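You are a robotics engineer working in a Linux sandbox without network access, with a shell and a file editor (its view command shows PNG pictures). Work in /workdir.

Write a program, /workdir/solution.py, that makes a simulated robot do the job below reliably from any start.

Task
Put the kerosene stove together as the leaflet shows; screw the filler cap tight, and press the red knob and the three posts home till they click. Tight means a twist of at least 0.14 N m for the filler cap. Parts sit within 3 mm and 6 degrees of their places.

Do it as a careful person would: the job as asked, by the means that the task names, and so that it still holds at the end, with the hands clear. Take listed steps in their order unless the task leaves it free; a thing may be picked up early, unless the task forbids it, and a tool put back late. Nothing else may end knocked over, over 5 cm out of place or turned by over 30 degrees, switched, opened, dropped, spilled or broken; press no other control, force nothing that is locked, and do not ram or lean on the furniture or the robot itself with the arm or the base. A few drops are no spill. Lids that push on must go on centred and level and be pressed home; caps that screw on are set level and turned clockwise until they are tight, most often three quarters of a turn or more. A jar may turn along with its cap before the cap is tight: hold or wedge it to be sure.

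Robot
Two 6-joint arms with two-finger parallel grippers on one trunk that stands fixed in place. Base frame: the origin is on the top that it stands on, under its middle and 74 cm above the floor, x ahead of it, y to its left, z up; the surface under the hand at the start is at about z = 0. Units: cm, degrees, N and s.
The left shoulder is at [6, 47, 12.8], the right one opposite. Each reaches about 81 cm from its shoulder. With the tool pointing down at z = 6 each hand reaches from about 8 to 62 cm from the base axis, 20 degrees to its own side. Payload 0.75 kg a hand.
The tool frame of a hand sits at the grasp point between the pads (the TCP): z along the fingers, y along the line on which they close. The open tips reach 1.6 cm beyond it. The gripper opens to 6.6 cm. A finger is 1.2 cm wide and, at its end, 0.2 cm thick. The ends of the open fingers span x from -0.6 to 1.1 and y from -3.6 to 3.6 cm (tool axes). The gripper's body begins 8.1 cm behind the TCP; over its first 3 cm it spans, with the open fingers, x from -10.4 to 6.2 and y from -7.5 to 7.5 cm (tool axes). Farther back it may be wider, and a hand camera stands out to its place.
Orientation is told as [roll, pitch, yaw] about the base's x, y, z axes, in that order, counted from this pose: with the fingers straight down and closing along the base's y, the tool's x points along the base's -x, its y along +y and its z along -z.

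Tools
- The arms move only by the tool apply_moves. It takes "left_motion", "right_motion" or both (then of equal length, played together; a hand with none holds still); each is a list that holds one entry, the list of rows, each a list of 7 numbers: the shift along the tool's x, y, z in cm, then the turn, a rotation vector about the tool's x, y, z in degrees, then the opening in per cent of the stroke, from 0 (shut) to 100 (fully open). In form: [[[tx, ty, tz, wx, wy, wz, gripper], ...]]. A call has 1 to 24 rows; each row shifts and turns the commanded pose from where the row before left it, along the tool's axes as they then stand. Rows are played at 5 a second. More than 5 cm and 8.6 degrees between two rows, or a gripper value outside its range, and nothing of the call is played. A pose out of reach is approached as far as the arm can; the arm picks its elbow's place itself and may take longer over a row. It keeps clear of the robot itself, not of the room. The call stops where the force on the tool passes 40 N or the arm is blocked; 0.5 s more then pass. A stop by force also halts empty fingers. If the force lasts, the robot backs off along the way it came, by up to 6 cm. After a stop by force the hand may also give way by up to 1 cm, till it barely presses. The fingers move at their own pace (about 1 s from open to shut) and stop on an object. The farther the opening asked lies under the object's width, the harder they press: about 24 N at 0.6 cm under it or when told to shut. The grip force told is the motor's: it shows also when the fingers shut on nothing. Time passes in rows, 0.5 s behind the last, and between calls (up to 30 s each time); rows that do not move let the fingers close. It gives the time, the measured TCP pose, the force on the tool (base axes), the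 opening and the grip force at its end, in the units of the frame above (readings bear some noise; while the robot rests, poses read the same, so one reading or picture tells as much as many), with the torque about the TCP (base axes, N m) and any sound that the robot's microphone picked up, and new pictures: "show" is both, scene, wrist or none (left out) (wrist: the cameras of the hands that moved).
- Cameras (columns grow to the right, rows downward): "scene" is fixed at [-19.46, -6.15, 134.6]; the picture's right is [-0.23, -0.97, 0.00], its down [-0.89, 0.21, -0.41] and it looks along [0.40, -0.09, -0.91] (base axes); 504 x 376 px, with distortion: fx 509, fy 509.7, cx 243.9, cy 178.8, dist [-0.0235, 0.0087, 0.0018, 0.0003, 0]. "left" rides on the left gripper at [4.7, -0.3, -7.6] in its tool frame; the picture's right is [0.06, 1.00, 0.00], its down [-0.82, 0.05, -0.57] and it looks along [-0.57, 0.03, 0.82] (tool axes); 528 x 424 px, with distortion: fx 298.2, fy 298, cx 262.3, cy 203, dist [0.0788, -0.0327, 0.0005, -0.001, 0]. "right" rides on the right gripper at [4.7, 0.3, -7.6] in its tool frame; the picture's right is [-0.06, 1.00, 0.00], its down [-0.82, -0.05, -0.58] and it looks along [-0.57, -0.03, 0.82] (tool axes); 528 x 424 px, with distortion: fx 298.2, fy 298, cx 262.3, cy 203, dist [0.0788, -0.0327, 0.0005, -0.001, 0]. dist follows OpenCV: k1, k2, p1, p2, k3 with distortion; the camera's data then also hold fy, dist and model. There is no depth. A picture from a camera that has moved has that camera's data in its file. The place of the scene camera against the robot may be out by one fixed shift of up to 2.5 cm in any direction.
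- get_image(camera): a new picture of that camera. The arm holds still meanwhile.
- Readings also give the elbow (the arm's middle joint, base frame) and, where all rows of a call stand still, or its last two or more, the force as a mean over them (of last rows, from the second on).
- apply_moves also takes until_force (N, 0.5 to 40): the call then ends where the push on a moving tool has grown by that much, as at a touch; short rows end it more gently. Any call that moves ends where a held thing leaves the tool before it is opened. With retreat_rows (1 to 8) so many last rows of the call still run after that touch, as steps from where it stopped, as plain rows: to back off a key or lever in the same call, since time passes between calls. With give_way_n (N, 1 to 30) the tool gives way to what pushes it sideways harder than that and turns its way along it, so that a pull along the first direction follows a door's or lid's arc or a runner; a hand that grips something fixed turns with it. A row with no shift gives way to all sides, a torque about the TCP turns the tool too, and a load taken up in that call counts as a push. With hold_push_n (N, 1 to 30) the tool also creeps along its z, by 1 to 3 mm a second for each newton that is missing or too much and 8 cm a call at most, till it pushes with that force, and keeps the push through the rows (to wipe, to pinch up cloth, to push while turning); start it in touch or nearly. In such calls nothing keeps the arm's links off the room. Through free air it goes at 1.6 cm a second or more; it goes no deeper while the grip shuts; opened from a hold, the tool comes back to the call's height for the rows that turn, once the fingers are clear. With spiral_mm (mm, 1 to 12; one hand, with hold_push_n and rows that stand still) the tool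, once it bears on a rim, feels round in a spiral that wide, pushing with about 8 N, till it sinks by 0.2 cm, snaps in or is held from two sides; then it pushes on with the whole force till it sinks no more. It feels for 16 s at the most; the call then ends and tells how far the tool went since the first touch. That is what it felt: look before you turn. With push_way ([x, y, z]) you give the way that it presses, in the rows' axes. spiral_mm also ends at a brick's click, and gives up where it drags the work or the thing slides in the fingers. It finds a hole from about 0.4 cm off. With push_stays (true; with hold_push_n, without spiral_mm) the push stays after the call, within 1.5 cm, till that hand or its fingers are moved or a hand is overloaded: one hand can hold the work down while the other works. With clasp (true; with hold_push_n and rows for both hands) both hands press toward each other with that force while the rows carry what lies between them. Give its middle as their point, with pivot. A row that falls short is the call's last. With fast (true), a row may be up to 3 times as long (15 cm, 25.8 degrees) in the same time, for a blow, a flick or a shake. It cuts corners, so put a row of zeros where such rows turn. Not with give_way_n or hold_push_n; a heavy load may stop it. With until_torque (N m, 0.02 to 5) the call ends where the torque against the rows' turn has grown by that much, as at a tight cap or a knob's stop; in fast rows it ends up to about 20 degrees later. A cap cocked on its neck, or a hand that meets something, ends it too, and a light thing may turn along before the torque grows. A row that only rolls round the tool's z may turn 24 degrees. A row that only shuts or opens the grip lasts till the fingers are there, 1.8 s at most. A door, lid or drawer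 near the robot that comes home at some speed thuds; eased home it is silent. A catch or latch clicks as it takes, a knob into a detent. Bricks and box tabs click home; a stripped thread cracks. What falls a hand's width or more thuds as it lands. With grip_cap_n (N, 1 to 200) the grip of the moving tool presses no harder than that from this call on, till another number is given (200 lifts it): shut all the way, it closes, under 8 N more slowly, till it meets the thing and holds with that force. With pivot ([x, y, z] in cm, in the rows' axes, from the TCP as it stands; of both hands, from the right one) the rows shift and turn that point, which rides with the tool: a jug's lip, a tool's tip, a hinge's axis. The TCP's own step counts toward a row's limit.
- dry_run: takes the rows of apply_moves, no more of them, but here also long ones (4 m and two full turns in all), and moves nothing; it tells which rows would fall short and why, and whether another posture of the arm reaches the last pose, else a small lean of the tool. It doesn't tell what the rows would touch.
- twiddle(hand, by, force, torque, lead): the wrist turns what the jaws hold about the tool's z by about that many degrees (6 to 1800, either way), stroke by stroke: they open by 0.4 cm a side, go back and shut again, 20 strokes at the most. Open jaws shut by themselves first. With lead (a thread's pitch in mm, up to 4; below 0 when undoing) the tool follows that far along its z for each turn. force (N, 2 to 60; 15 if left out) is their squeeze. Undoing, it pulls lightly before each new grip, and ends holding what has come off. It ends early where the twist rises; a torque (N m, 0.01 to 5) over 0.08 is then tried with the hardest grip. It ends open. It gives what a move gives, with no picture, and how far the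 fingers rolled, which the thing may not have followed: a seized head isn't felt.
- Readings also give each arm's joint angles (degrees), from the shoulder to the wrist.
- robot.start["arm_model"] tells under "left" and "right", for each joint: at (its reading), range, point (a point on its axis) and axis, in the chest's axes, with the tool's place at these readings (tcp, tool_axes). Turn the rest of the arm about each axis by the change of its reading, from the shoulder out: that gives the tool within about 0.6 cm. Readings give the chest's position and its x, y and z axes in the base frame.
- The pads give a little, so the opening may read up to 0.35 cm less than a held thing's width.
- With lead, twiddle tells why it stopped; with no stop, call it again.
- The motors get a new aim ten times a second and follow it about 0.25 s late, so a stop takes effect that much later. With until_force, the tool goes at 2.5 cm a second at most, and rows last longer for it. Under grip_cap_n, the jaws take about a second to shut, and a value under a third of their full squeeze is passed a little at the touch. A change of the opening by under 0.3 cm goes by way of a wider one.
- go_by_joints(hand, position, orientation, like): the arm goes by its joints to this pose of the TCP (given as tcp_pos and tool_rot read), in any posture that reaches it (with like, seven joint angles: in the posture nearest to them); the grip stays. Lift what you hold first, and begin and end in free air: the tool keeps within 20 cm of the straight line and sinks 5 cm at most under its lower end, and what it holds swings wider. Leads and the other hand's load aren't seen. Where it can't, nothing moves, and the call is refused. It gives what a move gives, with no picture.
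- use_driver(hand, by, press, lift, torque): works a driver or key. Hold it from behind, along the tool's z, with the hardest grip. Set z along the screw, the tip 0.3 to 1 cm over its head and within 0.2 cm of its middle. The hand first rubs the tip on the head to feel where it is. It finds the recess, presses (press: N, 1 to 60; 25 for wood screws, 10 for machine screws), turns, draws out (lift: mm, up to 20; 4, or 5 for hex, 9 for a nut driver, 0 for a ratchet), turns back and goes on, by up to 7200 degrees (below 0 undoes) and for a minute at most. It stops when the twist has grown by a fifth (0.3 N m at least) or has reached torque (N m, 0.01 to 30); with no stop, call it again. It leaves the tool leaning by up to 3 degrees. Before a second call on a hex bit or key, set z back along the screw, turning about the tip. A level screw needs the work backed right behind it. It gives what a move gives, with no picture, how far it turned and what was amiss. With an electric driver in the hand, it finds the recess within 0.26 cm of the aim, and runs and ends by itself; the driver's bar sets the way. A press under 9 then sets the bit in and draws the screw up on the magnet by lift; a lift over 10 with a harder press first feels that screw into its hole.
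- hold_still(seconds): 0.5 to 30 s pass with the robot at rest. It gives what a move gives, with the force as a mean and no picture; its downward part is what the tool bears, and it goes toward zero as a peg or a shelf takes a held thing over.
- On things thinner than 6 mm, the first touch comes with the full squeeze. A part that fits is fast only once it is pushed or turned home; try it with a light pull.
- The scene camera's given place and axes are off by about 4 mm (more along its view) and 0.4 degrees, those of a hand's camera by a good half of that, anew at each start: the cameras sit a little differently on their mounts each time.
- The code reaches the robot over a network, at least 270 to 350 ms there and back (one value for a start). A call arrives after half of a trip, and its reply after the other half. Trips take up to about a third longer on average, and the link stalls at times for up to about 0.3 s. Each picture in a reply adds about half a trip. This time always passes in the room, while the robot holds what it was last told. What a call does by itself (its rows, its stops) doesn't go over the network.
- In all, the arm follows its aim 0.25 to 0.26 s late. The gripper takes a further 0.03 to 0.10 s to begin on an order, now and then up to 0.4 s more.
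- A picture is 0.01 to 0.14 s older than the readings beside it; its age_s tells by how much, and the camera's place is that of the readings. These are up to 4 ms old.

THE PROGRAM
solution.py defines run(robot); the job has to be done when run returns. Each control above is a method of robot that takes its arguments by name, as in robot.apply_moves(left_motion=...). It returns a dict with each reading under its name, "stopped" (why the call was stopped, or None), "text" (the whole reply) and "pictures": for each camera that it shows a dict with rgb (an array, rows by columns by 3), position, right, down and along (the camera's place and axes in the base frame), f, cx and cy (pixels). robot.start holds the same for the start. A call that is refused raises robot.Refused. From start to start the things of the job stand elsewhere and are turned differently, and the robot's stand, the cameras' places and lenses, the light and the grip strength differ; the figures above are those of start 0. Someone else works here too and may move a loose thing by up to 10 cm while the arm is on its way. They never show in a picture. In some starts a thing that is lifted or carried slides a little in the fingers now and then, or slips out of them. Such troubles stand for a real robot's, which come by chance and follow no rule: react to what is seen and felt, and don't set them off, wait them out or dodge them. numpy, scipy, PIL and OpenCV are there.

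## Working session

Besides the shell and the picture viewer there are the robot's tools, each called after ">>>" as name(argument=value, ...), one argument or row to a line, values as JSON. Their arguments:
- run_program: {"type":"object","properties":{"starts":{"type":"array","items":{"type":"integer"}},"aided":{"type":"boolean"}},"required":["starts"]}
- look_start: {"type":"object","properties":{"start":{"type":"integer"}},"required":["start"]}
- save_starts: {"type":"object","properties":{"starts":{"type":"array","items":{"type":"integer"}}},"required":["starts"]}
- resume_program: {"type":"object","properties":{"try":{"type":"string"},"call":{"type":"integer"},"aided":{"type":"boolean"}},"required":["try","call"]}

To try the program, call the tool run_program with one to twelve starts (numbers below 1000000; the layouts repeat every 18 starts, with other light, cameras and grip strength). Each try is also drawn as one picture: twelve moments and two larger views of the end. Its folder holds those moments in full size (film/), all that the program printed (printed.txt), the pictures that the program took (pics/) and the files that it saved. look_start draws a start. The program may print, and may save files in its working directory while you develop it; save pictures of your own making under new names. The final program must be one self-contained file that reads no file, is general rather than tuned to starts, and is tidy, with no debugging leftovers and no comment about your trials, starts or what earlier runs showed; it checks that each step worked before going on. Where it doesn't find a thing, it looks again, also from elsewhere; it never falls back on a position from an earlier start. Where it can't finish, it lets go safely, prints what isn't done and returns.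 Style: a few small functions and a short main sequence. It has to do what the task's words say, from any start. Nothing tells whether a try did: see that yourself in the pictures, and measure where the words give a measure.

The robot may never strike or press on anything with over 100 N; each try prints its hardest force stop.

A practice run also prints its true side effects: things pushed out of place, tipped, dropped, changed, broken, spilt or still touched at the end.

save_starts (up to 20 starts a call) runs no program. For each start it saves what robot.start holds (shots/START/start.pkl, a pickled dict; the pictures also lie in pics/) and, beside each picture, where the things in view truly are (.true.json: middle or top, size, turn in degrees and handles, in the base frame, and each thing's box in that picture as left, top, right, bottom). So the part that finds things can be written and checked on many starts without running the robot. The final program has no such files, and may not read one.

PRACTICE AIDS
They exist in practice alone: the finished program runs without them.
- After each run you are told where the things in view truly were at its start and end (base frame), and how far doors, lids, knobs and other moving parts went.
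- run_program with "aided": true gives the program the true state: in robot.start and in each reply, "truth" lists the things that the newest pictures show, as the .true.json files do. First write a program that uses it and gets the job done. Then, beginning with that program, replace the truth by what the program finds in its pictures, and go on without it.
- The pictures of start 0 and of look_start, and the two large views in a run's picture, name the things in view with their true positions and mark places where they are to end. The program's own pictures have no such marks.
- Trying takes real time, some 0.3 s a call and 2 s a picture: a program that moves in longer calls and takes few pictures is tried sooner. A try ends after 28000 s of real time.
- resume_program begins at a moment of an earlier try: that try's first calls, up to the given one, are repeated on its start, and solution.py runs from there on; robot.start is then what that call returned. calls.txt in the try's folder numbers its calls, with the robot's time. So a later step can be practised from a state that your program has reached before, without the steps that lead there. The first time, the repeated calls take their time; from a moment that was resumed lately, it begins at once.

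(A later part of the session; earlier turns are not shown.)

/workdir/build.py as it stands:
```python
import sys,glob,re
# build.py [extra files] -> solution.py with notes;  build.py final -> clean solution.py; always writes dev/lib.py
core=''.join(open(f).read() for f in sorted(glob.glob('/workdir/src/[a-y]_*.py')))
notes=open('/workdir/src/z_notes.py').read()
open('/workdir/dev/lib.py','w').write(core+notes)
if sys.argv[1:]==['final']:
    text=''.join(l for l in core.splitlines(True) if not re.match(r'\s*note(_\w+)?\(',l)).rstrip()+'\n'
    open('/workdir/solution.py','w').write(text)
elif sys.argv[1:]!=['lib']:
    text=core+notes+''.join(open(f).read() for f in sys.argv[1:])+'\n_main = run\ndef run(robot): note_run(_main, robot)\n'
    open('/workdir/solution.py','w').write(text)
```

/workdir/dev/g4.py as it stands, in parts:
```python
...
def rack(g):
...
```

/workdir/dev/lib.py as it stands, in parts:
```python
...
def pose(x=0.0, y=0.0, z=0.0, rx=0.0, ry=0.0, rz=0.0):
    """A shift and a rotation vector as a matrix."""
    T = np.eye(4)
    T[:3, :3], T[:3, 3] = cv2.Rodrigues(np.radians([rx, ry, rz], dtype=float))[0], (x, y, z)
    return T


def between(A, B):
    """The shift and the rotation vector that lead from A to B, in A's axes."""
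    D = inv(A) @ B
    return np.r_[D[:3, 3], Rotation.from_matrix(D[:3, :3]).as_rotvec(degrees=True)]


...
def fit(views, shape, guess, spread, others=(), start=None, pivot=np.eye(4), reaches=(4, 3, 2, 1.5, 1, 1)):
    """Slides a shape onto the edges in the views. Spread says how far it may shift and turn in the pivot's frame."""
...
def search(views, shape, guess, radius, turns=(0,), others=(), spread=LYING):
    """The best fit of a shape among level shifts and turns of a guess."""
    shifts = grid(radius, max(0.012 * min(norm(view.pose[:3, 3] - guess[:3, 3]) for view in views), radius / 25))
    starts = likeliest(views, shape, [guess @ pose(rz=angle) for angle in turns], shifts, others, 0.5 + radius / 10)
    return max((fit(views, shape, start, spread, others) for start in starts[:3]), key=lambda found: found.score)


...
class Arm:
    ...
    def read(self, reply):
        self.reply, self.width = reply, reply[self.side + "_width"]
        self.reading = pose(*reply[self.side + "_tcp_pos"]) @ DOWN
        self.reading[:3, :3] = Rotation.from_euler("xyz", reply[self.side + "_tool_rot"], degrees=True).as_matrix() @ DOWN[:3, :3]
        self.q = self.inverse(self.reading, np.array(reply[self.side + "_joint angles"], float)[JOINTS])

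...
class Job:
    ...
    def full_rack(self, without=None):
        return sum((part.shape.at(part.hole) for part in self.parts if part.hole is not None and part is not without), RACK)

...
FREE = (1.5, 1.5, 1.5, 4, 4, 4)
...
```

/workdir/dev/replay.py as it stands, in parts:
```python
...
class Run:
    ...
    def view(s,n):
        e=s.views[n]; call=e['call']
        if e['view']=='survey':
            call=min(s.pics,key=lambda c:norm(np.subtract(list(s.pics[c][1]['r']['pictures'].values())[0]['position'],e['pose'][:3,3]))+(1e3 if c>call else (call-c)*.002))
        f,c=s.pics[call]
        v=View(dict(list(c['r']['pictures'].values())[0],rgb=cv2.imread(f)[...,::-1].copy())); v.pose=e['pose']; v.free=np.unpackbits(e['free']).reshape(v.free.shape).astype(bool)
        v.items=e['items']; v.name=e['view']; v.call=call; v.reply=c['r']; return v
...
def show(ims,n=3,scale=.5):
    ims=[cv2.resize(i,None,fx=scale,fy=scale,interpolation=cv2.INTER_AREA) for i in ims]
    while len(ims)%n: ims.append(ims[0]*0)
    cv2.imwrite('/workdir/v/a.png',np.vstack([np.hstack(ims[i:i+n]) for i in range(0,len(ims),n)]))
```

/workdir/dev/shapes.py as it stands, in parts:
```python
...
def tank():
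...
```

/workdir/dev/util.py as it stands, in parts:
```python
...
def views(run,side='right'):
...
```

View /workdir/v/a.png

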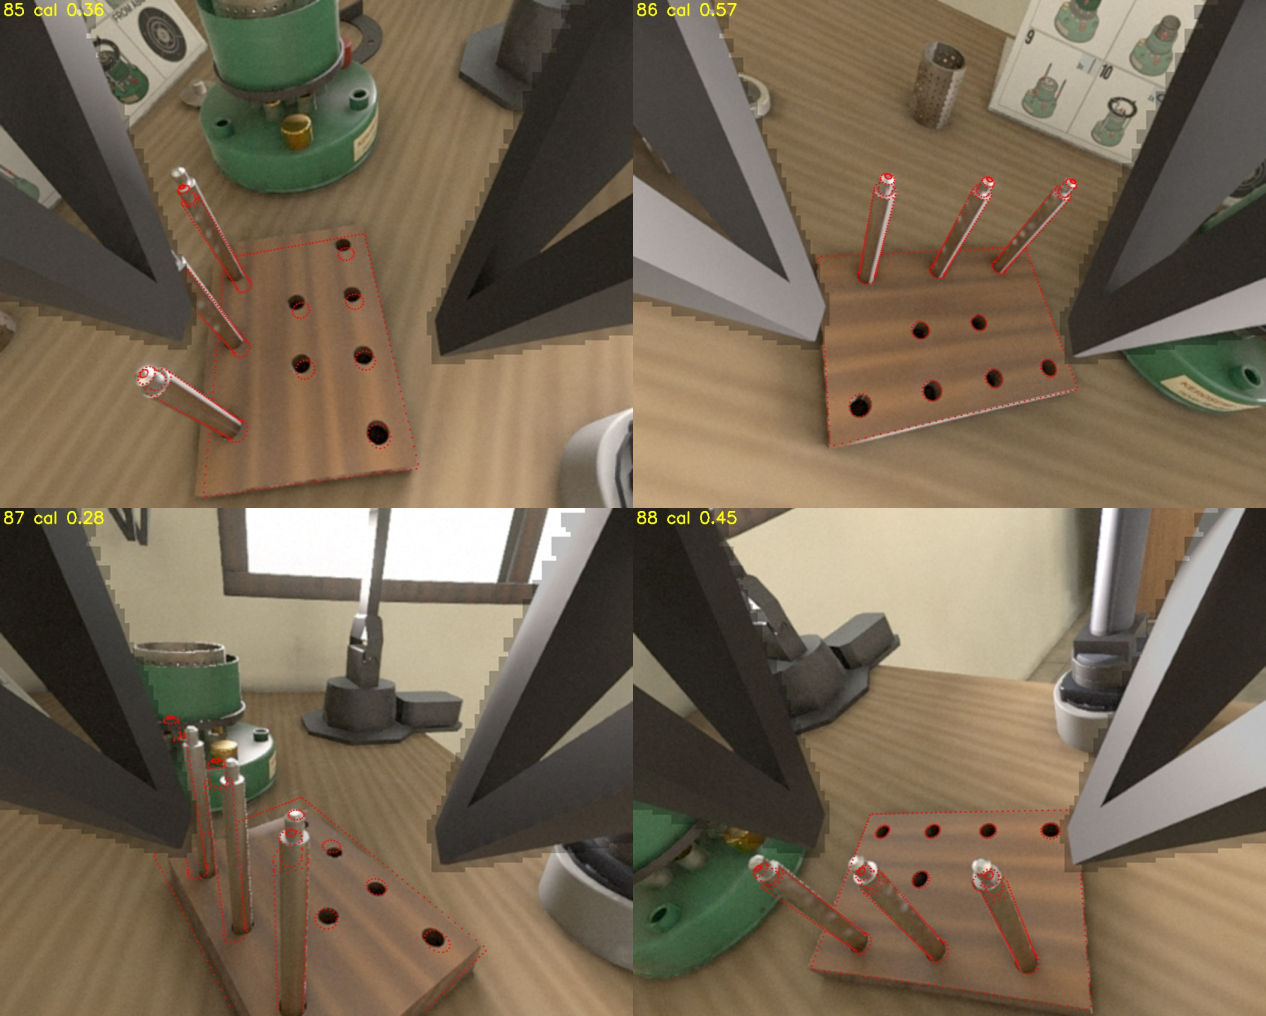

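```bash
cd /workdir && python3 build.py lib && cat > dev/t11.py <<'E'
from replay import *
import time
for name in ['015_start73','013_start47','014_start53','014_start55','015_start57','015_start59']:
    R=Run(name); cal=[n for n,e in R.views.items() if e['view'].startswith('cal')][8:14]
    job=R.job(R.views[cal[0]]['call']); shape=job.full_rack(); guess=job.rack.pose
    print(name)
    for n in cal[:4]:
        v=R.view(n); out=[]
        t=time.time()
        f=search([v],shape,guess,6,(-6,-2,2,6),spread=FREE); f=fit([v],shape,f.pose,FREE); out.append(f.score)
        f2=fit([v],shape,f.pose,FREE,reaches=(10,8,6,4,3,2,1.5,1,1)); out.append(f2.score)
        t1=time.time()
        fs=[]
        for e in [(0,0,0,0,0),(0,0,1.5,0,0),(0,0,-1.5,0,0),(0,0,0,3,0),(0,0,0,-3,0),(0,0,0,0,3),(0,0,0,0,-3)]:
            g=search([v],shape,guess@pose(*e),6,(-6,-2,2,6),spread=FREE); g=fit([v],shape,g.pose,FREE); fs.append(g)
        best=max(fs,key=lambda g:g.score)
        print(n,v.name,np.round(out,2),np.round([g.score for g in fs],2),between(guess,best.pose),round(t1-t,1),round(time.time()-t1,1))
E
cd dev && python3 t11.py
```

```text
015_start73
85 cal 0.36 [0.36 0.57] [0.36 0.44 0.28 0.31 0.5  0.46 0.57] [ 1.88 -1.25  1.14 -2.59 -4.16  2.33] 0.3 1.5
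86 cal 0.57 [0.57 0.57] [0.57 0.47 0.32 0.56 0.57 0.52 0.57] [ 1.32 -0.6   0.72 -1.63 -3.48  1.68] 0.3 1.3
87 cal 0.28 [0.27 0.61] [0.27 0.26 0.45 0.25 0.28 0.24 0.28] [ 1.32  0.62 -1.5   1.85 -2.41  2.26] 0.3 1.5
88 cal 0.45 [0.34 0.62] [0.34 0.23 0.45 0.26 0.5  0.25 0.62] [ 1.92 -0.71 -0.39  0.25 -3.92  3.66] 0.3 1.5
013_start47
90 cal 0.51 [0.5 0.5] [0.5  0.27 0.4  0.27 0.5  0.5  0.28] [-3.75  0.   -0.39 -2.38  3.34  3.21] 0.3 1.6
91 cal 0.53 [0.53 0.53] [0.53 0.22 0.53 0.53 0.53 0.53 0.53] [-3.05  1.51 -0.28  0.29  2.79  3.33] 0.3 1.4
92 cal 0.63 [0.62 0.62] [0.62 0.62 0.24 0.62 0.62 0.44 0.62] [-1.09  0.9   0.87 -1.63 -1.24  2.58] 0.3 1.4
93 cal 0.67 [0.67 0.67] [0.67 0.62 0.67 0.62 0.57 0.57 0.62] [-1.5   2.    0.09 -0.09 -0.17  3.48] 0.3 1.7
014_start53
88 cal 0.48 [0.47 0.47] [0.47 0.29 0.46 0.35 0.47 0.37 0.36] [-1.31 -2.68 -0.54 -3.07 -0.18 -2.44] 0.3 1.5
89 cal 0.49 [0.49 0.49] [0.49 0.41 0.25 0.35 0.49 0.49 0.28] [-1.77 -1.67 -0.05 -1.92  1.91 -1.43] 0.4 1.6
90 cal 0.47 [0.46 0.46] [0.46 0.43 0.22 0.46 0.46 0.46 0.47] [-1.27 -0.19 -0.08 -0.38  0.61  0.36] 0.3 1.5
91 cal 0.43 [0.42 0.42] [0.42 0.26 0.38 0.42 0.42 0.42 0.42] [-1.04 -0.13 -0.06 -0.18  0.21 -0.93] 0.4 1.6
014_start55
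100 cal 0.51 [0.49 0.6 ] [0.49 0.43 0.6  0.47 0.49 0.47 0.6 ] [ 2.22 -1.85  0.24 -2.53 -4.53  3.43] 0.4 1.6
101 cal 0.58 [0.56 0.56] [0.56 0.39 0.33 0.56 0.56 0.56 0.56] [ 0.3  -1.4   0.06 -2.76 -0.68  1.67] 0.4 1.6
102 cal 0.68 [0.66 0.66] [0.66 0.27 0.63 0.66 0.66 0.3  0.66] [-0.79 -0.59 -0.11  0.57 -1.31  0.9 ] 0.4 2.0
103 cal 0.66 [0.66 0.66] [0.66 0.66 0.66 0.66 0.66 0.66 0.65] [-1.21 -0.79  0.03 -0.76  0.05  1.54] 0.4 1.7
015_start57
110 cal 0.53 [0.53 0.53] [0.53 0.53 0.52 0.53 0.36 0.53 0.35] [-2.28  1.82  0.09  1.15  2.48 -2.51] 0.3 1.4
111 cal 0.52 [0.52 0.52] [0.52 0.42 0.46 0.45 0.52 0.45 0.5 ] [-0.61  0.94  0.12  0.17 -0.29 -2.52] 0.3 1.5
112 cal 0.55 [0.55 0.55] [0.55 0.34 0.55 0.55 0.55 0.55 0.55] [-0.37  1.18 -0.26  1.02 -0.61 -2.29] 0.3 1.7
113 cal 0.54 [0.54 0.54] [0.54 0.5  0.42 0.54 0.54 0.54 0.54] [-0.34  0.18 -0.09  0.18  0.45 -0.12] 0.4 1.6
015_start59
97 cal 0.58 [0.58 0.58] [0.58 0.58 0.58 0.58 0.58 0.58 0.56] [-2.18 -0.08  0.09 -0.2   1.15  0.49] 0.3 1.3
98 cal 0.60 [0.6 0.6] [0.6  0.45 0.35 0.6  0.6  0.6  0.59] [-1.41  0.05  0.21  0.03  0.34  0.94] 0.3 1.6
99 cal 0.53 [0.53 0.53] [0.53 0.41 0.53 0.53 0.53 0.53 0.53] [-1.33  0.27 -0.1   0.07 -0.61  0.96] 0.4 1.7
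100 cal 0.54 [0.54 0.54] [0.54 0.44 0.53 0.54 0.54 0.54 0.54] [-0.9  -0.04  0.02  0.03 -0.69  1.76] 0.4 1.6
```

```bash
cd /workdir && for s in 63 64; do echo == $s; grep -nE -B14 -A14 "not between" runs/015_start$s/log.txt | grep -vE "   play" | cut -c1-200; done; echo == 68; grep -nE -B22 -A22 "arm was stopped" runs/015_start68/log.txt | cut -c1-250
```

```text
== 63
215-[149 294] twist 12 0.08 [-0.2, 0.8, 6.7] 2.66 [-0.33 -0.14 -0.1 ]
217-[150 296] twist 50 0.09 [-1.2, 1.5, 6.0] 2.66 [-0.36 -0.04 -0.09]
219-[151 299] twist 88 0.05 [1.3, 3.2, 4.3] 2.66 [-0.33  0.06 -0.14]
221-[152 301] twist 126 0.07 [2.9, 4.4, 3.2] 2.66 [-0.27  0.14 -0.18]
223-[153 303] twist 164 0.08 [2.9, 3.7, 3.9] 2.66 [-0.18  0.13 -0.17]
226-[156 315] twist -140 -0.07 [2.1, 2.3, -0.7] 4.17 [-0.17 -0.07 -0.37]
227-[157 316] centre 0.24 64 [ 0.07 -0.01 -0.  ] 5.65
228:[157 316] TROUBLE the cap is not between the fingers
233-[163 325] stove 0.51 280 [ 0.09  0.11  0.    0.01  0.01 -0.13]
234-[163 325] view 32 cap 0.51 280
235-[163 325] check 0.5 63 [ 0.06 -0.04 -0.18  0.06  0.51 -0.  ]
236-[163 325] view 33 check 0.50
239-[166 330] twist -156 0.02 [-0.3, -1.2, 0.1] 6.54 [ 0.   -0.01 -0.04]
241-[167 332] twist -148 0.04 [-1.4, -1.6, -0.5] 6.54 [ 0.   -0.01 -0.03]
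== 64
218-[153 305] twist 12 0.1 [-2.9, -3.3, -0.2] 2.7 [-0.24 -0.18 -0.37]
220-[154 308] twist 50 0.08 [1.8, 4.2, 1.3] 2.7 [-0.25 -0.21 -0.38]
222-[155 310] twist 88 0.09 [2.0, 2.7, -0.2] 2.7 [-0.24 -0.24 -0.38]
224-[156 312] twist 126 0.07 [1.5, 2.1, 0.3] 2.7 [-0.28 -0.2  -0.42]
226-[157 314] twist 164 0.09 [0.8, 2.0, 0.9] 2.7 [-0.25 -0.18 -0.43]
229-[160 326] twist -140 -0.01 [1.0, 4.2, -1.1] 4.19 [-0.17 -0.1  -0.37]
230-[161 327] centre 0.28 64 [-0.05 -0.05 -0.01] 5.77
231:[161 327] TROUBLE the cap is not between the fingers
236-[167 336] stove 0.53 306 [-0.16 -0.01  0.01 -0.   -0.    0.54]
237-[167 336] view 32 cap 0.53 306
238-[167 336] check 0.53 63 [ 0.04  0.03 -0.23 -0.31  0.54 -0.  ]
239-[167 336] view 33 check 0.53
242-[170 342] twist -156 0.01 [-0.8, -1.7, 0.4] 6.6 [-0.12 -0.19 -0.05]
244-[171 343] twist -148 0.06 [-2.0, -3.7, -1.4] 6.6 [-0.11 -0.18 -0.02]
== 68
221-[152 315] twist 164 0.06 [2.2, 2.4, 2.8] 2.67 [-0.06  0.01 -0.42]
222-[153 318]    play 1 miss [ 0.04 -0.   -0.01 -0.07  0.21  0.07] cm [-0.04 -0.05  0.01] w 4.17 F [-1.8, -2.5, -0.1]
223-[155 328]    play 39 miss [-0.04  0.63 -0.21  0.02  0.39 -0.02] cm [-0.02 -0.07 -0.37] w 4.17 F [2.0, 2.9, 0.0]
224-[155 328] twist -140 -0.07 [2.0, 2.9, 0.0] 4.17 [-0.02 -0.07 -0.36]
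225-[156 329] centre 0.35 64 [ 0.05  0.04 -0.03] 5.74
226-[156 329] miss [-0.11  0.09  0.23 -0.5  -0.63 -0.01]
227-[157 330]    play 1 miss [-0.    0.35 -0.03 -0.2  -0.12 -0.01] cm [ 0.07 -0.01 -0.24] w 4.17 F [1.3, 1.5, 1.2]
228-[157 330] miss [ 0.06  0.04  0.25 -0.27 -0.04 -0.09]
229-[157 330] miss [ 0.06  0.04  0.25 -0.27 -0.04 -0.09]
230-[159 335]    play 5 miss [-0.1   0.52 -0.23 -0.34  0.35 -0.27] cm [ 0.13 -0.13 -0.28] w 2.67 F [-2.8, -6.0, 1.7]
231-[159 335] twist -102 0.09 [-2.8, -6.0, 1.7] 2.67 [ 0.13 -0.13 -0.28]
232-[160 337]    play 5 miss [-0.07  0.67 -0.39 -0.5   0.95 -0.31] cm [ 0.1  -0.26 -0.31] w 2.67 F [-4.2, -8.8, 1.7]
233-[160 337] twist -64 0.05 [-4.2, -8.8, 1.7] 2.67 [ 0.09 -0.26 -0.31]
234-[161 339]    play 5 miss [-0.05  0.5  -0.07 -0.28  0.77 -0.28] cm [-0.03 -0.3  -0.34] w 2.67 F [-5.0, -6.9, 1.9]
235-[161 339] twist -26 0.02 [-5.0, -6.9, 1.9] 2.67 [-0.03 -0.3  -0.34]
236-[162 342]    play 5 miss [ 0.01  0.61 -0.21 -0.03  0.97 -0.21] cm [-0.14 -0.24 -0.36] w 2.67 F [-5.6, -8.2, 3.0]
237-[162 342] twist 12 0.05 [-5.6, -8.2, 3.0] 2.67 [-0.14 -0.24 -0.35]
238-[163 344]    play 5 miss [ 0.19  0.6  -0.16 -0.    0.74 -1.02] cm [-0.23 -0.12 -0.38] w 2.67 F [0.2, 0.3, 3.0]
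239-[163 344] twist 50 0.39 [0.2, 0.3, 3.0] 2.67 [-0.24 -0.12 -0.37]
240-[164 346]    play 5 miss [ 1.01  0.56 -0.06  0.75 -0.02 -0.41] cm [-0.85  0.52 -0.4 ] w 2.43 F [-1.7, 4.9, 0.6]
241-[164 346] twist 88 0.15 [-1.7, 4.9, 0.6] 2.43 [-0.85  0.51 -0.39]
242-[165 348]   >> apply_moves stopped in row 6 (right hand): the held thing left the tool; the commanded pose is now the measured one
243:[165 348] TROUBLE the arm was stopped
244-[166 350]    play 4 miss [ 0.09 -0.23 -0.45 -0.25  0.06 -0.25] cm [0.12 0.17 0.4 ] w 0.0 F [-0.3, -0.6, -2.5]
245-[167 352]    play 1 miss [ 0.02 -0.18 -0.1   0.12 -0.45 -0.81] cm [0.06 0.21 0.19] w 6.6 F [1.1, 3.1, -1.4]
246-[168 354]    play 1 miss [ 0.01 -0.67  0.45 -0.1  -0.28 -0.01] cm [-0.2   0.03  0.16] w 6.6 F [0.1, 0.5, 1.3]
247-[170 356]    play 2 miss [ 0.26 -0.32  0.42 -0.1  -0.35  0.4 ] cm [-0.07 -0.12 -0.02] w 6.6 F [-2.8, 0.8, -1.8]
248-[171 357] stove 0.56 655 [ 0.31 -0.81 -0.01 -0.    0.   -0.06]
249-[171 357] view 32 cap 0.56 655
250-[171 357] check 0.64 65 [ 0.04  0.07 -0.37 -0.54 -0.05  0.  ]
251-[171 357] view 33 check 0.64
252-[175 369]    play 42 miss [-0.03 -0.37  0.51 -0.17 -0.14 -0.15] cm [-0.04 -0.21  0.02] w 6.6 F [-0.3, -1.3, 0.5]
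253-[176 371]    play 2 miss [-0.   -0.19  0.38 -0.04 -0.09 -0.17] cm [-0.07 -0.14 -0.05] w 6.6 F [0.9, 0.3, -1.0]
254-[176 371] twist -156 0.02 [0.9, 0.3, -1.0] 6.6 [-0.07 -0.14 -0.05]
255-[177 373]    play 2 miss [-0.01 -0.15  0.31 -0.01  0.01 -0.29] cm [-0.08 -0.14 -0.04] w 6.6 F [0.2, 0.4, 0.4]
256-[177 373] twist -148 0.08 [0.2, 0.4, 0.4] 6.6 [-0.08 -0.14 -0.04]
257-[178 374]    play 2 miss [ 0.02 -0.24  0.27 -0.05  0.1  -0.54] cm [-0.09 -0.14  0.04] w 6.6 F [0.4, -0.1, -1.2]
258-[178 374] twist -140 0.07 [0.4, -0.1, -1.2] 6.6 [-0.09 -0.14  0.04]
259-[179 376]    play 4 miss [ 0.07 -0.07 -0.04 -0.04  0.2  -0.09] cm [-0.05 -0.01  0.08] w 4.2 F [0.5, 0.7, 1.6]
260-[180 377] centre 0.51 63 [ 0.03  0.03 -0.07] 5.36
261-[180 377] miss [-0.11  0.01 -0.11 -0.18 -0.14 -0.2 ]
262-[180 377] miss [-0.11  0.01 -0.11 -0.18 -0.14 -0.2 ]
263-[180 377] miss [-0.11  0.01 -0.11 -0.18 -0.14 -0.2 ]
264-[182 382]    play 5 miss [ 0.36  0.1  -0.09 -0.34  0.19 -1.01] cm [-0.15  0.07 -0.03] w 2.67 F [-0.9, -2.9, 0.4]
265-[182 382] twist -102 0.26 [-0.9, -2.9, 0.4] 2.67 [-0.15  0.06 -0.03]
```

```bash
cd /workdir && for r in runs/01[45]_*; do echo $r $(grep -E "\] centre " $r/log.txt | sed -E 's/\[([0-9]+) .*\] centre ([0-9.]+) ([0-9]+).*\] ([0-9.]+)$/c\1:\2(z\4)/'); done; cat > dev/t12.py <<'E'
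from replay import *
ims=[]
for name,call in [('015_start63',157),('015_start64',161),('015_start68',156),('015_start68',180)]:
    R=Run(name); f,c=R.pics[call]; im=cv2.imread(f)[::-1,::-1]
    im=(255*(im/255.)**.7).astype(np.uint8)
    ims.append(cv2.resize(im[60:300,120:400],None,fx=2.5,fy=2.5,interpolation=cv2.INTER_CUBIC))
show(ims,2,1)
E
cd dev && python3 t12.py
```

```text
runs/014_start50 c110:0.54(z5.84) c126:0.54(z5.79) c141:0.45(z5.76) c157:0.45(z5.7)
runs/014_start51 c115:0.55(z5.79) c130:0.51(z5.72) c145:0.37(z5.7) c158:0.33(z5.7)
runs/014_start52 c111:0.61(z5.85) c124:0.62(z5.8) c137:0.56(z5.73) c151:0.46(z5.68)
runs/014_start53 c115:0.63(z5.89) c129:0.62(z5.83) c142:0.6(z5.73) c155:0.42(z5.7)
runs/014_start54
runs/014_start55 c138:0.52(z5.86) c152:0.46(z5.8) c166:0.33(z5.78) c182:0.31(z5.77)
runs/015_start57 c153:0.64(z5.93) c168:0.55(z5.88) c182:0.47(z5.83) c196:0.32(z5.81)
runs/015_start59 c112:0.56(z5.86) c125:0.54(z5.8) c139:0.48(z5.75) c153:0.34(z5.72)
runs/015_start60 c116:0.66(z5.88) c129:0.58(z5.83) c142:0.46(z5.77) c155:0.38(z5.73)
runs/015_start63 c115:0.55(z5.77) c129:0.49(z5.72) c143:0.36(z5.65) c157:0.24(z5.65) c170:0.31(z5.61)
runs/015_start64 c113:0.54(z5.86) c129:0.52(z5.81) c145:0.41(z5.77) c161:0.28(z5.77) c174:0.4(z5.52)
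runs/015_start68 c115:0.6(z5.89) c129:0.49(z5.81) c143:0.45(z5.77) c156:0.35(z5.74) c180:0.51(z5.36)
runs/015_start72
runs/015_start73 c113:0.57(z5.99) c128:0.57(z5.92) c144:0.5(z5.85) c157:0.38(z5.83)
```

View /workdir/v/a.png

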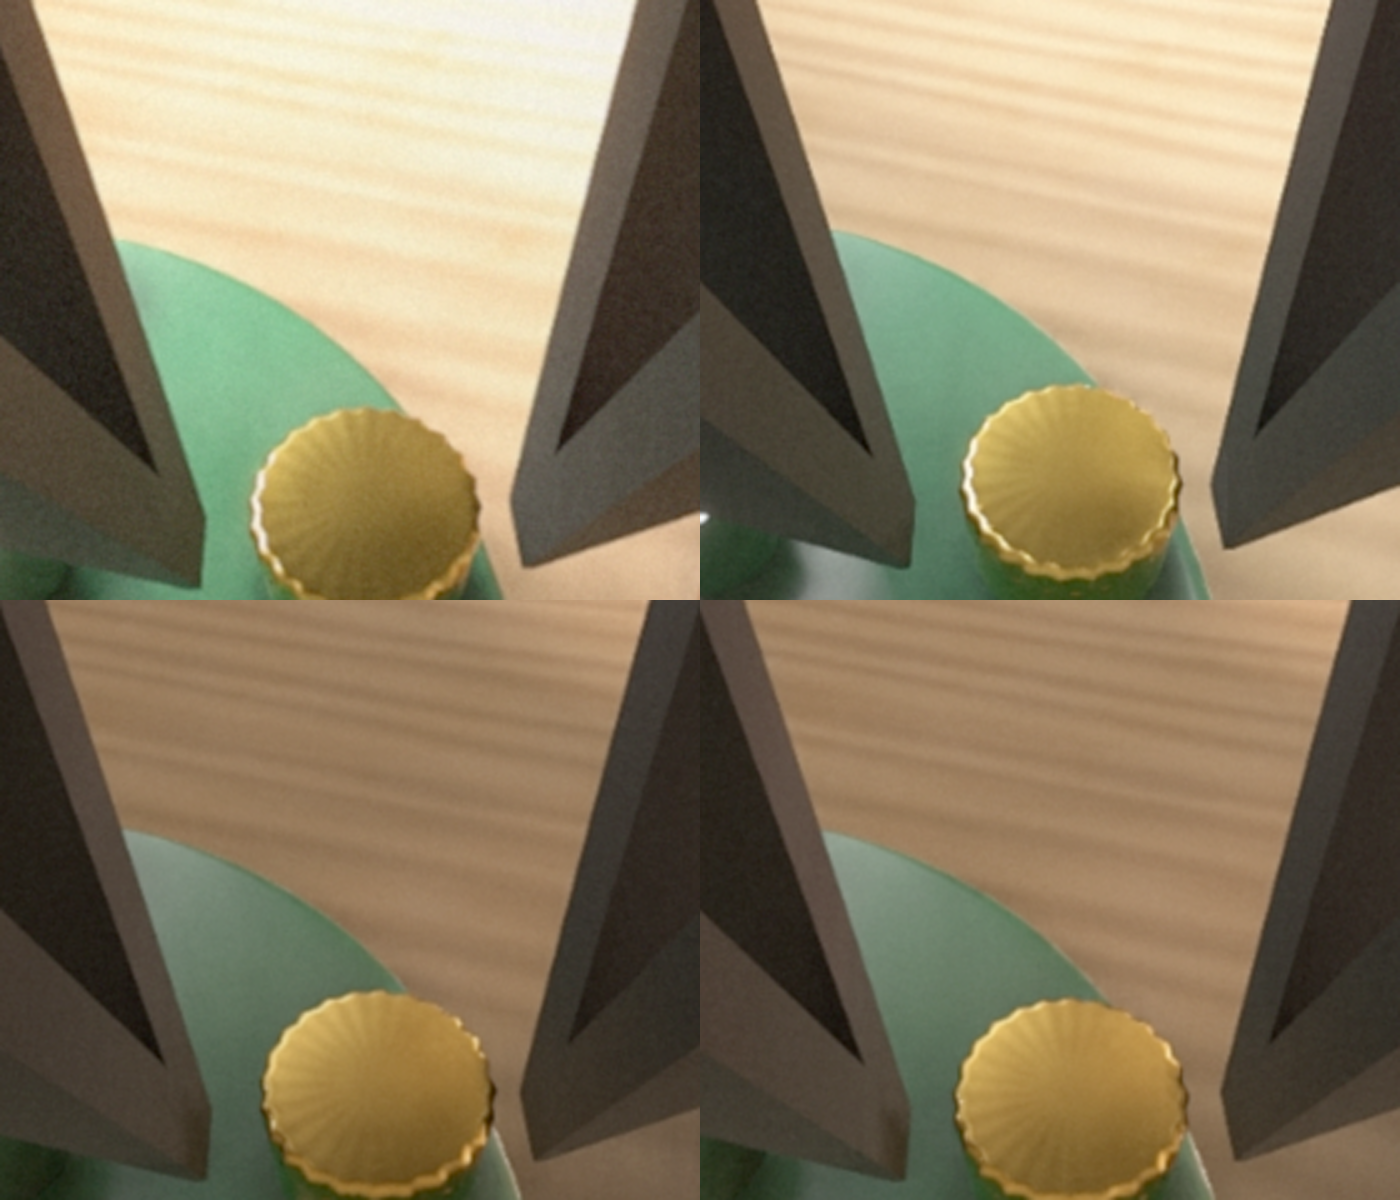

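```bash
cd /workdir && cat > dev/t13.py <<'E'
from replay import *
import re
for name in ['014_start50','014_start51','014_start52','014_start53','014_start55']:
    R=Run(name); txt=open(R.dir+'/log.txt').read()
    for m in re.finditer(r'\[(\d+) \d+\] centre (\S+) \d+ \[(.*?)\] (\S+)',txt):
        call=int(m[1]); f,c=R.pics[call]; T={t['name']:t for t in c['r']['truth']}
        cap=[t for k,t in T.items() if 'cap' in k][0]; tank=[t for k,t in T.items() if 'tank' in k][0]
        print(name,call,m[2],m[4],'true z',cap['foot_top_z'],cap['centre'][:2],'tank',tank['centre'][:2],tank['yaw'],'capyaw',cap['yaw'])
E
cd dev && python3 t13.py
```

```text
Traceback (most recent call last):
  File "/workdir/dev/t13.py", line 7, in <module>
    cap=[t for k,t in T.items() if 'cap' in k][0]; tank=[t for k,t in T.items() if 'tank' in k][0]
        ~~~~~~~~~~~~~~~~~~~~~~~~~~~~~~~~~~~~~~^^^
IndexError: list index out of range
```

```bash
cd /workdir/dev && python3 - <<'E'
from replay import *
R=Run('014_start50')
for call in (110,126,141,157):
    f,c=R.pics[call]; print(call,[(t['name'],t.get('centre'),t.get('foot_top_z')) for t in c['r']['truth']])
E
grep -E "\] truth" ../runs/014_start5[0-3]/log.txt | grep cap | cut -c1-260
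```

```text
110 [('stove tank', [33.0, -18.0, 4.3], [0.0, 8.6]), ('wick tube', [24.8, 12.5, 3.1], [0.5, 5.6]), ('wick tube', [24.7, 7.5, 3.1], [0.5, 5.6]), ('wick tube', [24.6, 2.5, 3.1], [0.5, 5.6]), ('wick tube', [24.5, -2.5, 3.1], [0.5, 5.6]), ('wick tube', [29.2, 7.4, 3.1], [0.5, 5.6]), ('wick tube', [29.1, 2.4, 3.1], [0.5, 5.6]), ('burner plate', [46.6, 0.7, 1.0], [0.0, 2.0]), ('narrow sleeve', [41.8, 12.9, 3.6], [0.0, 7.2]), ('wide sleeve', [47.1, -58.2, 3.6], [0.0, 7.2]), ('heat shield', [21.8, -55.3, 3.0], [0.0, 6.0]), ('flame spreader', [48.7, -22.4, 1.2], [0.0, 2.4]), ('pot ring', [39.5, -40.0, 1.2], [0.0, 2.4]), ('steel post', [34.3, 10.8, 7.2], [0.5, 13.8]), ('steel post', [34.2, 4.8, 7.2], [0.5, 13.8]), ('steel post', [34.1, -1.2, 7.2], [0.5, 13.8])]
126 [('stove tank', [33.0, -18.0, 4.3], [0.0, 8.6]), ('wick tube', [24.8, 12.5, 3.1], [0.5, 5.6]), ('wick tube', [24.7, 7.5, 3.1], [0.5, 5.6]), ('wick tube', [24.6, 2.5, 3.1], [0.5, 5.6]), ('wick tube', [24.5, -2.5, 3.1], [0.5, 5.6]), ('wick tube', [29.2, 7.4, 3.1], [0.5, 5.6]), ('wick tube', [29.1, 2.4, 3.1], [0.5, 5.6]), ('burner plate', [46.6, 0.7, 1.0], [0.0, 2.0]), ('narrow sleeve', [41.8, 12.9, 3.6], [0.0, 7.2]), ('wide sleeve', [47.1, -58.2, 3.6], [0.0, 7.2]), ('heat shield', [21.8, -55.3, 3.0], [0.0, 6.0]), ('flame spreader', [48.7, -22.4, 1.2], [0.0, 2.4]), ('pot ring', [39.5, -40.0, 1.2], [0.0, 2.4]), ('steel post', [34.3, 10.8, 7.2], [0.5, 13.8]), ('steel post', [34.2, 4.8, 7.2], [0.5, 13.8]), ('steel post', [34.1, -1.2, 7.2], [0.5, 13.8])]
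141 [('stove tank', [33.0, -18.0, 4.3], [0.0, 8.6]), ('wick tube', [24.8, 12.5, 3.1], [0.5, 5.6]), ('wick tube', [24.7, 7.5, 3.1], [0.5, 5.6]), ('wick tube', [24.6, 2.5, 3.1], [0.5, 5.6]), ('wick tube', [24.5, -2.5, 3.1], [0.5, 5.6]), ('wick tube', [29.2, 7.4, 3.1], [0.5, 5.6]), ('wick tube', [29.1, 2.4, 3.1], [0.5, 5.6]), ('burner plate', [46.6, 0.7, 1.0], [0.0, 2.0]), ('narrow sleeve', [41.8, 12.9, 3.6], [0.0, 7.2]), ('wide sleeve', [47.1, -58.2, 3.6], [0.0, 7.2]), ('heat shield', [21.8, -55.3, 3.0], [0.0, 6.0]), ('flame spreader', [48.7, -22.4, 1.2], [0.0, 2.4]), ('pot ring', [39.5, -40.0, 1.2], [0.0, 2.4]), ('steel post', [34.3, 10.8, 7.2], [0.5, 13.8]), ('steel post', [34.2, 4.8, 7.2], [0.5, 13.8]), ('steel post', [34.1, -1.2, 7.2], [0.5, 13.8])]
157 [('stove tank', [33.0, -18.1, 4.3], [0.0, 8.6]), ('wick tube', [24.8, 12.5, 3.1], [0.5, 5.6]), ('wick tube', [24.7, 7.5, 3.1], [0.5, 5.6]), ('wick tube', [24.6, 2.5, 3.1], [0.5, 5.6]), ('wick tube', [24.5, -2.5, 3.1], [0.5, 5.6]), ('wick tube', [29.2, 7.4, 3.1], [0.5, 5.6]), ('wick tube', [29.1, 2.4, 3.1], [0.5, 5.6]), ('burner plate', [46.6, 0.7, 1.0], [0.0, 2.0]), ('narrow sleeve', [41.8, 12.9, 3.6], [0.0, 7.2]), ('wide sleeve', [47.1, -58.2, 3.6], [0.0, 7.2]), ('heat shield', [21.8, -55.3, 3.0], [0.0, 6.0]), ('flame spreader', [48.7, -22.4, 1.2], [0.0, 2.4]), ('pot ring', [39.5, -40.0, 1.2], [0.0, 2.4]), ('steel post', [34.3, 10.8, 7.2], [0.5, 13.8]), ('steel post', [34.2, 4.8, 7.2], [0.5, 13.8]), ('steel post', [34.1, -1.2, 7.2], [0.5, 13.8])]
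../runs/014_start52/log.txt:[103 202] truth [('stove tank', 33.0, -18.0, 0.0, 0, -90.0), ('filler cap', 29.1, -11.1, 5.9, 0, 79.0)]
../runs/014_start52/log.txt:[162 345] truth [('stove tank', 33.0, -18.0, 0.0, 0, -90.0), ('filler cap', 29.0, -11.1, 5.3, 0, 79.0)]
../runs/014_start53/log.txt:[107 207] truth [('stove tank', 32.7, -18.5, 0.0, 0, -88.0), ('filler cap', 28.6, -11.8, 5.9, 0, 137.0)]
../runs/014_start53/log.txt:[166 350] truth [('stove tank', 32.8, -18.4, 0.0, 0, -89.0), ('filler cap', 28.7, -11.7, 5.3, 0, 137.0)]
```

```bash
cd /workdir && python3 dev/ins.py '015*' post | cut -c1-330
```

```text
start57 c657 L16.0 loads -0.02,0.00,0.0 -0.00,-0.00,0.1 -0.01,-0.01,-0.0 trim [0.04, -0.01] | -0.06 0.11 0.94 F6.9 XX aught on a rim
start57 c673 L16.0 loads -0.00,0.00,-0.8 0.00,-0.00,0.0 0.01,0.00,0.1 trim [0.05, 0.05] | 0.04 0.11 1.02 F4.2 XX aught on a rim
start57 c688 L16.0 loads -0.00,-0.00,-1.0 0.01,0.01,0.1 -0.00,-0.00,0.0 trim [-0.01, -0.06] | -0.01 0.03 0.79 F1.2 | -0.15 0.07 0.01 F8.6 CHK 0.64 -0.02 -0.02 0.02
start57 c709 L16.0 loads 0.01,-0.05,-0.7 -0.00,-0.01,0.0 0.01,0.01,0.1 trim [-0.04, -0.01] | 0.14 -0.05 0.74 F1.3 | 0.21 -0.06 -0.11 F5.8 CHK 0.72 0.01 -0.01 -0.06
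start57 c733 L24.0 loads 0.15,-1.25,1.4 0.02,-0.21,1.0 0.00,0.00,-0.0 trim [-0.07, -0.0] | -0.00 0.05 0.74 F1.3 | 0.07 0.08 0.05 F7.2 CHK 0.71 0. -0.11 0.04
start59 c567 L16.0 loads -0.05,-0.02,1.1 -0.00,-0.01,-0.3 -0.01,-0.00,0.0 trim [-0.21, -0.21] | 0.08 0.02 0.73 F-0.4 | 0.08 -0.02 -0.09 F3.4 CHK 0.57 0.01 -0.1 -0.03
start59 c591 L16.0 loads -0.01,0.01,0.3 0.02,0.02,0.1 0.02,0.02,0.1 trim [0.11, 0.19] | -0.05 -0.12 0.83 F4.6 | -0.05 0.01 -0.12 F8.1 CHK 0.64 0. 0.02 -0.01
start59 c615 L24.0 loads 0.02,0.07,0.2 0.02,-0.00,0.4 0.02,-0.00,-0.1 trim [-0.07, 0.02] | 0.06 0.03 0.75 F1.4 | 0.06 0.07 0.01 F5.8 CHK 0.61 0.01 -0.09 -0.
start60 c446 L8.0 loads -0.03,-0.01,0.2 0.01,0.01,0.0 0.01,0.02,0.0 trim [0.11, 0.01] | -0.04 -0.02 0.85 F1.6 | -0.21 -0.02 0.12 F7.0 CHK 0.7 -0.03 -0.06 0.07
start60 c469 L8.0 loads -0.06,0.01,0.5 -0.00,-0.00,-0.0 -0.02,-0.00,-0.1 trim [0.03, -0.0] | 0.02 -0.06 0.66 F0.9 | -0.02 -0.04 0.01 F9.3 CHK 0.69 -0. 0.04 0.02
start60 c492 L8.0 loads 0.00,0.01,0.4 -0.02,-0.01,-0.0 -0.00,0.00,-0.0 trim [0.05, 0.0] | -0.02 -0.03 0.54 F1.7 | 0.02 0.06 -0.04 F7.3 CHK 0.66 0.02 0.01 -0.03
start63 c549 L16.0 loads 0.02,-0.09,0.4 0.00,-0.01,0.0 -0.01,-0.01,-0.0 trim [0.06, -0.04] | -0.02 -0.07 0.45 F1.5 | 0.00 0.01 -0.11 F8.3 CHK 0.57 -0.01 -0.08 -0.01
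start63 c569 L16.0 loads 0.03,-0.13,-0.0 -0.03,-0.01,-0.1 -0.01,-0.02,-0.0 trim [-0.05, 0.03] | 0.06 -0.02 0.63 F1.5 | -0.09 -0.11 -0.13 F3.2 CHK 0.6 -0.01 -0. 0.02
start63 c589 L24.0 loads -0.11,-0.14,0.0 -0.04,-0.01,-0.4 -0.01,0.00,-0.1 trim [-0.0, -0.0] | 0.04 0.08 0.80 F4.1 | 0.03 0.06 -0.08 F4.7 CHK 0.63 -0. 0.02 -0.02
start64 c533 L16.0 loads -0.05,-0.01,0.6 -0.04,-0.04,-0.2 -0.04,-0.03,-0.1 trim [0.18, 0.02] | -0.01 0.18 0.96 F3.0 | -0.12 0.00 0.06 F2.3 CHK 0.47 -0.02 -0.01 0.01
start64 c558 L16.0 loads -0.02,-0.07,0.4 0.02,-0.11,0.1 0.01,-0.01,0.1 trim [0.06, 0.04] | 0.06 -0.07 0.58 F0.9 | 0.02 -0.02 0.02 F6.3 CHK 0.71 -0.01 0.06 0.05
start64 c580 L32.0 loads -0.05,-0.00,-0.6 -0.02,-0.01,-0.2 -0.02,-0.01,-0.9 -0.03,-0.73,-1.4 trim [0.01, -0.03] | 0.23 0.06 1.18 F16.7 XX aught on a rim
start64 c596 L32.0 loads -0.01,-1.20,0.6 0.03,-0.00,-0.2 0.02,0.00,0.1 trim [0.05, -0.12] | 0.05 -0.04 0.48 F1.4 | 0.16 0.03 0.01 F10.0 CHK 0.6 0. 0.01 -0.05
start68 c563 L16.0 loads -0.08,-0.06,0.6 -0.04,-0.04,-0.2 -0.03,-0.03,-0.1 trim [0.06, -0.07] | -0.02 -0.07 0.74 F1.2 | -0.11 -0.20 0.01 F4.1 CHK 0.51 0.01 -0.1 -0.05
start68 c585 L16.0 loads -0.06,-0.03,1.4 0.00,-0.02,-1.1 -0.02,-0.01,-0.1 trim [0.03, 0.03] | 0.12 -0.07 0.92 F5.3 XX aught on a rim
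start68 c599 L16.0 loads -0.01,-0.01,-0.9 0.01,-0.00,-0.5 -0.01,-0.00,-0.1 trim [0.01, -0.04] | 0.25 -0.05 0.91 F5.8 XX aught on a rim
start68 c614 L16.0 loads -0.01,0.01,-0.6 0.02,-0.00,-1.1 -0.01,-0.01,-0.2 trim [0.05, -0.01] | -0.05 0.03 0.56 F0.5 | -0.18 0.08 -0.09 F8.2 CHK 0.5 -0.03 -0. 0.
start68 c636 L32.0 loads -0.05,0.01,-0.6 -0.02,0.01,-0.2 0.00,-0.01,0.0 trim [0.01, -0.01] | 0.12 0.18 1.00 F7.4 XX aught on a rim
start68 c651 L32.0 loads 0.00,0.01,-0.7 -0.02,-0.01,-0.1 0.00,0.01,-0.0 trim [-0.03, 0.02] | 0.01 0.02 0.73 F1.7 | 0.05 0.02 0.04 F6.3 CHK 0.55 0.01 -0.04 -0.07
start73 c598 L8.0 loads -0.06,0.06,0.7 0.00,-0.02,-0.9 -0.02,-0.02,-0.1 trim [-0.19, -0.15] | -0.06 -0.10 0.65 F1.0 | -0.02 -0.12 0.01 F8.0 CHK 0.54 0. -0.24 -0.
start73 c622 L8.0 loads -0.03,0.09,-0.3 -0.00,-0.01,0.1 0.01,0.02,-0.0 trim [-0.02, 0.15] | -0.10 0.07 0.67 F1.6 | -0.06 0.05 -0.11 F4.6 CHK 0.7 -0.02 0.2 0.02
start73 c646 L8.0 loads 0.01,0.16,-0.6 0.02,0.03,0.4 0.04,0.06,0.1 trim [0.05, -0.13] | -0.06 0.07 0.64 F1.3 | -0.05 0.14 0.04 F9.3 CHK 0.69 -0.03 0.04 0.06
```

```bash
cd /workdir && for p in plate shield "wide sleeve" "narrow sleeve" spreader ring; do echo "== $p"; python3 dev/ins.py '015*' "$p" x | grep -v start73.*rim | cut -c1-250; done
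```

```text
== plate

start57 c381 L16.0  trim [-0.04, -0.02] | 0.17 -0.07 0.91 F-1.0 | 0.28 0.14 0.88 F10.1 | 0.28 0.20 0.85 F16.0 XX  not gone home
start57 c400 L16.0  trim [-0.05, 0.01] | 0.11 0.02 0.96 F-0.5 | 0.31 0.23 0.89 F13.1 | 0.34 0.24 0.88 F17.5 XX  not gone home
start57 c418 L16.0  trim [0.01, 0.05] | -0.03 -0.08 0.81 F-0.4 | -0.01 -0.03 0.28 F-0.5 | 0.13 0.09 0.20 F8.4 CHK 0.56 0.11 0.1 0.11
start59 c391 L16.0  trim [0.04, 0.03] | 0.02 0.05 1.00 F-0.6 | 0.21 0.24 0.80 F7.8 | 0.25 0.22 0.77 F13.8 XX  not gone home
start59 c409 L16.0  trim [-0.01, 0.03] | 0.01 -0.00 0.99 F-1.2 | 0.05 0.10 0.35 F-0.4 | 0.08 0.10 0.12 F5.6 CHK 0.57 0.05 0.13 0.14
start60 c333 L8.0  trim [0.06, 0.04] | -0.01 -0.12 0.90 F-0.5 | -0.09 0.00 0.22 F-1.5 | -0.04 -0.02 0.06 F7.3 CHK 0.6 0.02 0.02 0.13
start63 c347 L16.0  trim [0.02, 0.01] | -0.02 -0.08 0.89 F0.0 | 0.01 -0.05 0.23 F-0.7 | 0.02 -0.04 -0.06 F6.4 CHK 0.59 0.02 -0.02 -0.04
start64 c375 L16.0  trim [0.1, 0.09] | -0.05 -0.14 0.89 F-0.6 | 0.07 -0.04 0.19 F-0.3 | 0.03 0.09 0.05 F4.8 CHK 0.56 0.02 0.16 0.1
start68 c403 L16.0  trim [0.08, 0.04] | 0.01 -0.05 0.78 F-1.7 | -0.03 -0.07 0.15 F-0.5 | 0.05 0.07 0.12 F5.1 CHK 0.53 0.04 0.1 0.12
== shield
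 XX ft the fingers
start57 c483 L8.0  trim [0.03, 0.03] | 0.09 0.12 0.07 F5.8 CHK 0.54 0.05 0.01 0.25
start59 c439 L8.0  trim [0.16, 0.05] | 0.03 0.11 0.21 F3.7 CHK 0.56 0.17 0.11 0.31
start60 c360 L8.0  trim [0.01, 0.02] | 0.13 0.06 -0.09 F5.8 CHK 0.59 0. -0.02 0.19 XX rm was stopped XX t where it was
start63 c418 L8.0  trim [0.02, 0.02] | 0.09 0.11 0.02 F6.2 CHK 0.62 0.04 -0.03 0.05
start64 c402 L8.0  trim [0.13, 0.03] | 0.22 0.24 0.23 F9.1 CHK 0.58 -0.11 0.07 0.21
start68 c432 L8.0  trim [0.05, -0.06] | 0.03 0.07 -0.04 F4.2 CHK 0.58 -0.05 0.01 0.17
== wide sleeve

start57 c503 L8.0  trim [0.02, 0.04] | 0.07 0.10 0.03 F7.3 CHK 0.73 0.06 0.02 0.1
start59 c459 L8.0  trim [0.03, -0.02] | 0.05 0.05 0.01 F2.7 CHK 0.79 0.06 0.04 0.09
start60 c381 L8.0  trim [0.03, -0.02] | 0.07 0.11 -0.01 F7.1 CHK 0.78 0.06 -0.03 0.06
start63 c441 L8.0  trim [0.16, -0.0] | -0.05 0.11 0.03 F5.1 CHK 0.69 -0.04 0.05 -0.
start64 c425 L8.0  trim [-0.09, 0.04] | 0.09 0.11 -0.01 F10.3 CHK 0.77 -0.05 -0.04 0.06
start68 c451 L16.0  trim [-0.03, 0.0] | 0.11 0.03 0.00 F6.0 CHK 0.71 0.04 -0.02 0.1
== narrow sleeve

start57 c566 L8.0  trim [0.1, 0.07] | 0.03 0.01 1.17 F1.2 | -0.01 0.01 0.27 F1.3 | 0.00 0.02 0.09 F10.7 CHK 0.81 0. 0.02 0.07
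start59 c520 L8.0  trim [-0.02, -0.04] | 0.08 -0.01 1.27 F1.5 | 0.05 -0.01 0.40 F2.1 | 0.07 0.02 -0.00 F5.5 CHK 0.8 0.03 -0. 0.02
start60 c400 L16.0  trim [0.01, -0.02] | -0.05 0.01 1.13 F0.8 | -0.04 -0.01 0.31 F0.9 | -0.03 -0.03 0.02 F5.2 CHK 0.84 -0.04 -0.04 0.05
start63 c501 L8.0  trim [-0.0, 0.0] | 0.01 0.01 1.13 F1.4 | 0.01 0.00 0.25 F0.1 | 0.05 0.02 0.04 F9.1 CHK 0.76 -0.01 0.01 0.07
start64 c488 L8.0  trim [0.09, 0.12] | -0.02 0.05 1.29 F1.1 | -0.02 0.05 0.50 F0.5 | 0.02 0.03 0.03 F5.0 CHK 0.8 -0.01 0.03 0.06
start68 c514 L8.0  trim [-0.05, 0.11] | -0.00 0.01 1.09 F1.8 | -0.06 -0.03 0.18 F1.2 | 0.10 0.08 0.03 F6.2 CHK 0.77 0.02 0.08 0.05
== spreader
 XX ft the fingers
start57 c638 L16.0  trim [0.02, 0.06] | -0.02 -0.02 -0.03 F2.7 CHK 0.71 -0.04 0.02 -0.04
start59 c544 L16.0  trim [0.03, -0.01] | 0.00 0.07 -0.08 F4.5 CHK 0.7 -0.03 0.06 -0.04
start60 c423 L16.0  trim [-0.04, -0.02] | 0.07 -0.01 -0.10 F7.7 CHK 0.67 -0. 0.03 -0.07
start63 c526 L8.0  trim [-0.03, 0.1] | -0.00 -0.03 -0.11 F5.7 CHK 0.63 -0.04 -0.02 -0.03
start64 c510 L8.0  trim [0.0, 0.05] | 0.01 0.02 -0.07 F5.5 CHK 0.68 -0.01 0.05 -0.04
start68 c540 L8.0  trim [0.08, 0.1] | 0.11 0.01 0.04 F6.4 CHK 0.66 0.05 0.04 0.01
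== ring

start57 c758 L8.0  trim [0.1, 0.15] | 0.03 0.03 0.51 F-2.1 | 0.05 -0.05 0.32 F-1.7 | 0.09 -0.06 0.09 F1.3 CHK 0.68 0.09 -0.05 0.14
start59 c642 L8.0  trim [0.0, 0.06] | 0.05 -0.04 0.45 F-2.4 | 0.05 -0.04 0.41 F-3.5 | 0.03 -0.04 0.06 F1.0 CHK 0.68 0.04 -0.06 0.1
start60 c517 L8.0  trim [-0.02, 0.09] | 0.10 0.08 0.58 F4.4 | 0.08 0.08 0.58 F2.4 | 0.04 0.01 0.07 F7.3 CHK 0.65 0.03 0.01 0.18
start63 c618 L8.0  trim [-0.05, 0.14] | 0.00 0.01 0.47 F-3.3 | 0.01 0.03 0.20 F0.0 | 0.03 0.00 0.03 F3.2 CHK 0.58 0.02 0. 0.04
start64 c624 L8.0  trim [0.05, -0.05] | 0.04 0.09 0.56 F-2.8 | 0.03 0.09 0.24 F-3.0 | 0.02 -0.04 -0.02 F2.7 CHK 0.67 0.05 -0.04 0.15
start68 c676 L8.0  trim [-0.01, 0.05] | 0.08 0.03 0.94 F0.5 | 0.10 0.08 0.54 F-0.4 | 0.08 0.14 0.52 F5.7 XX  not gone home
start68 c693 L8.0  trim [-0.0, 0.04] | -0.06 0.04 0.61 F-1.9 | -0.02 -0.06 0.43 F-3.0 | -0.05 -0.03 0.13 F-1.7 CHK 0.63 -0.05 -0.03 0.15
```

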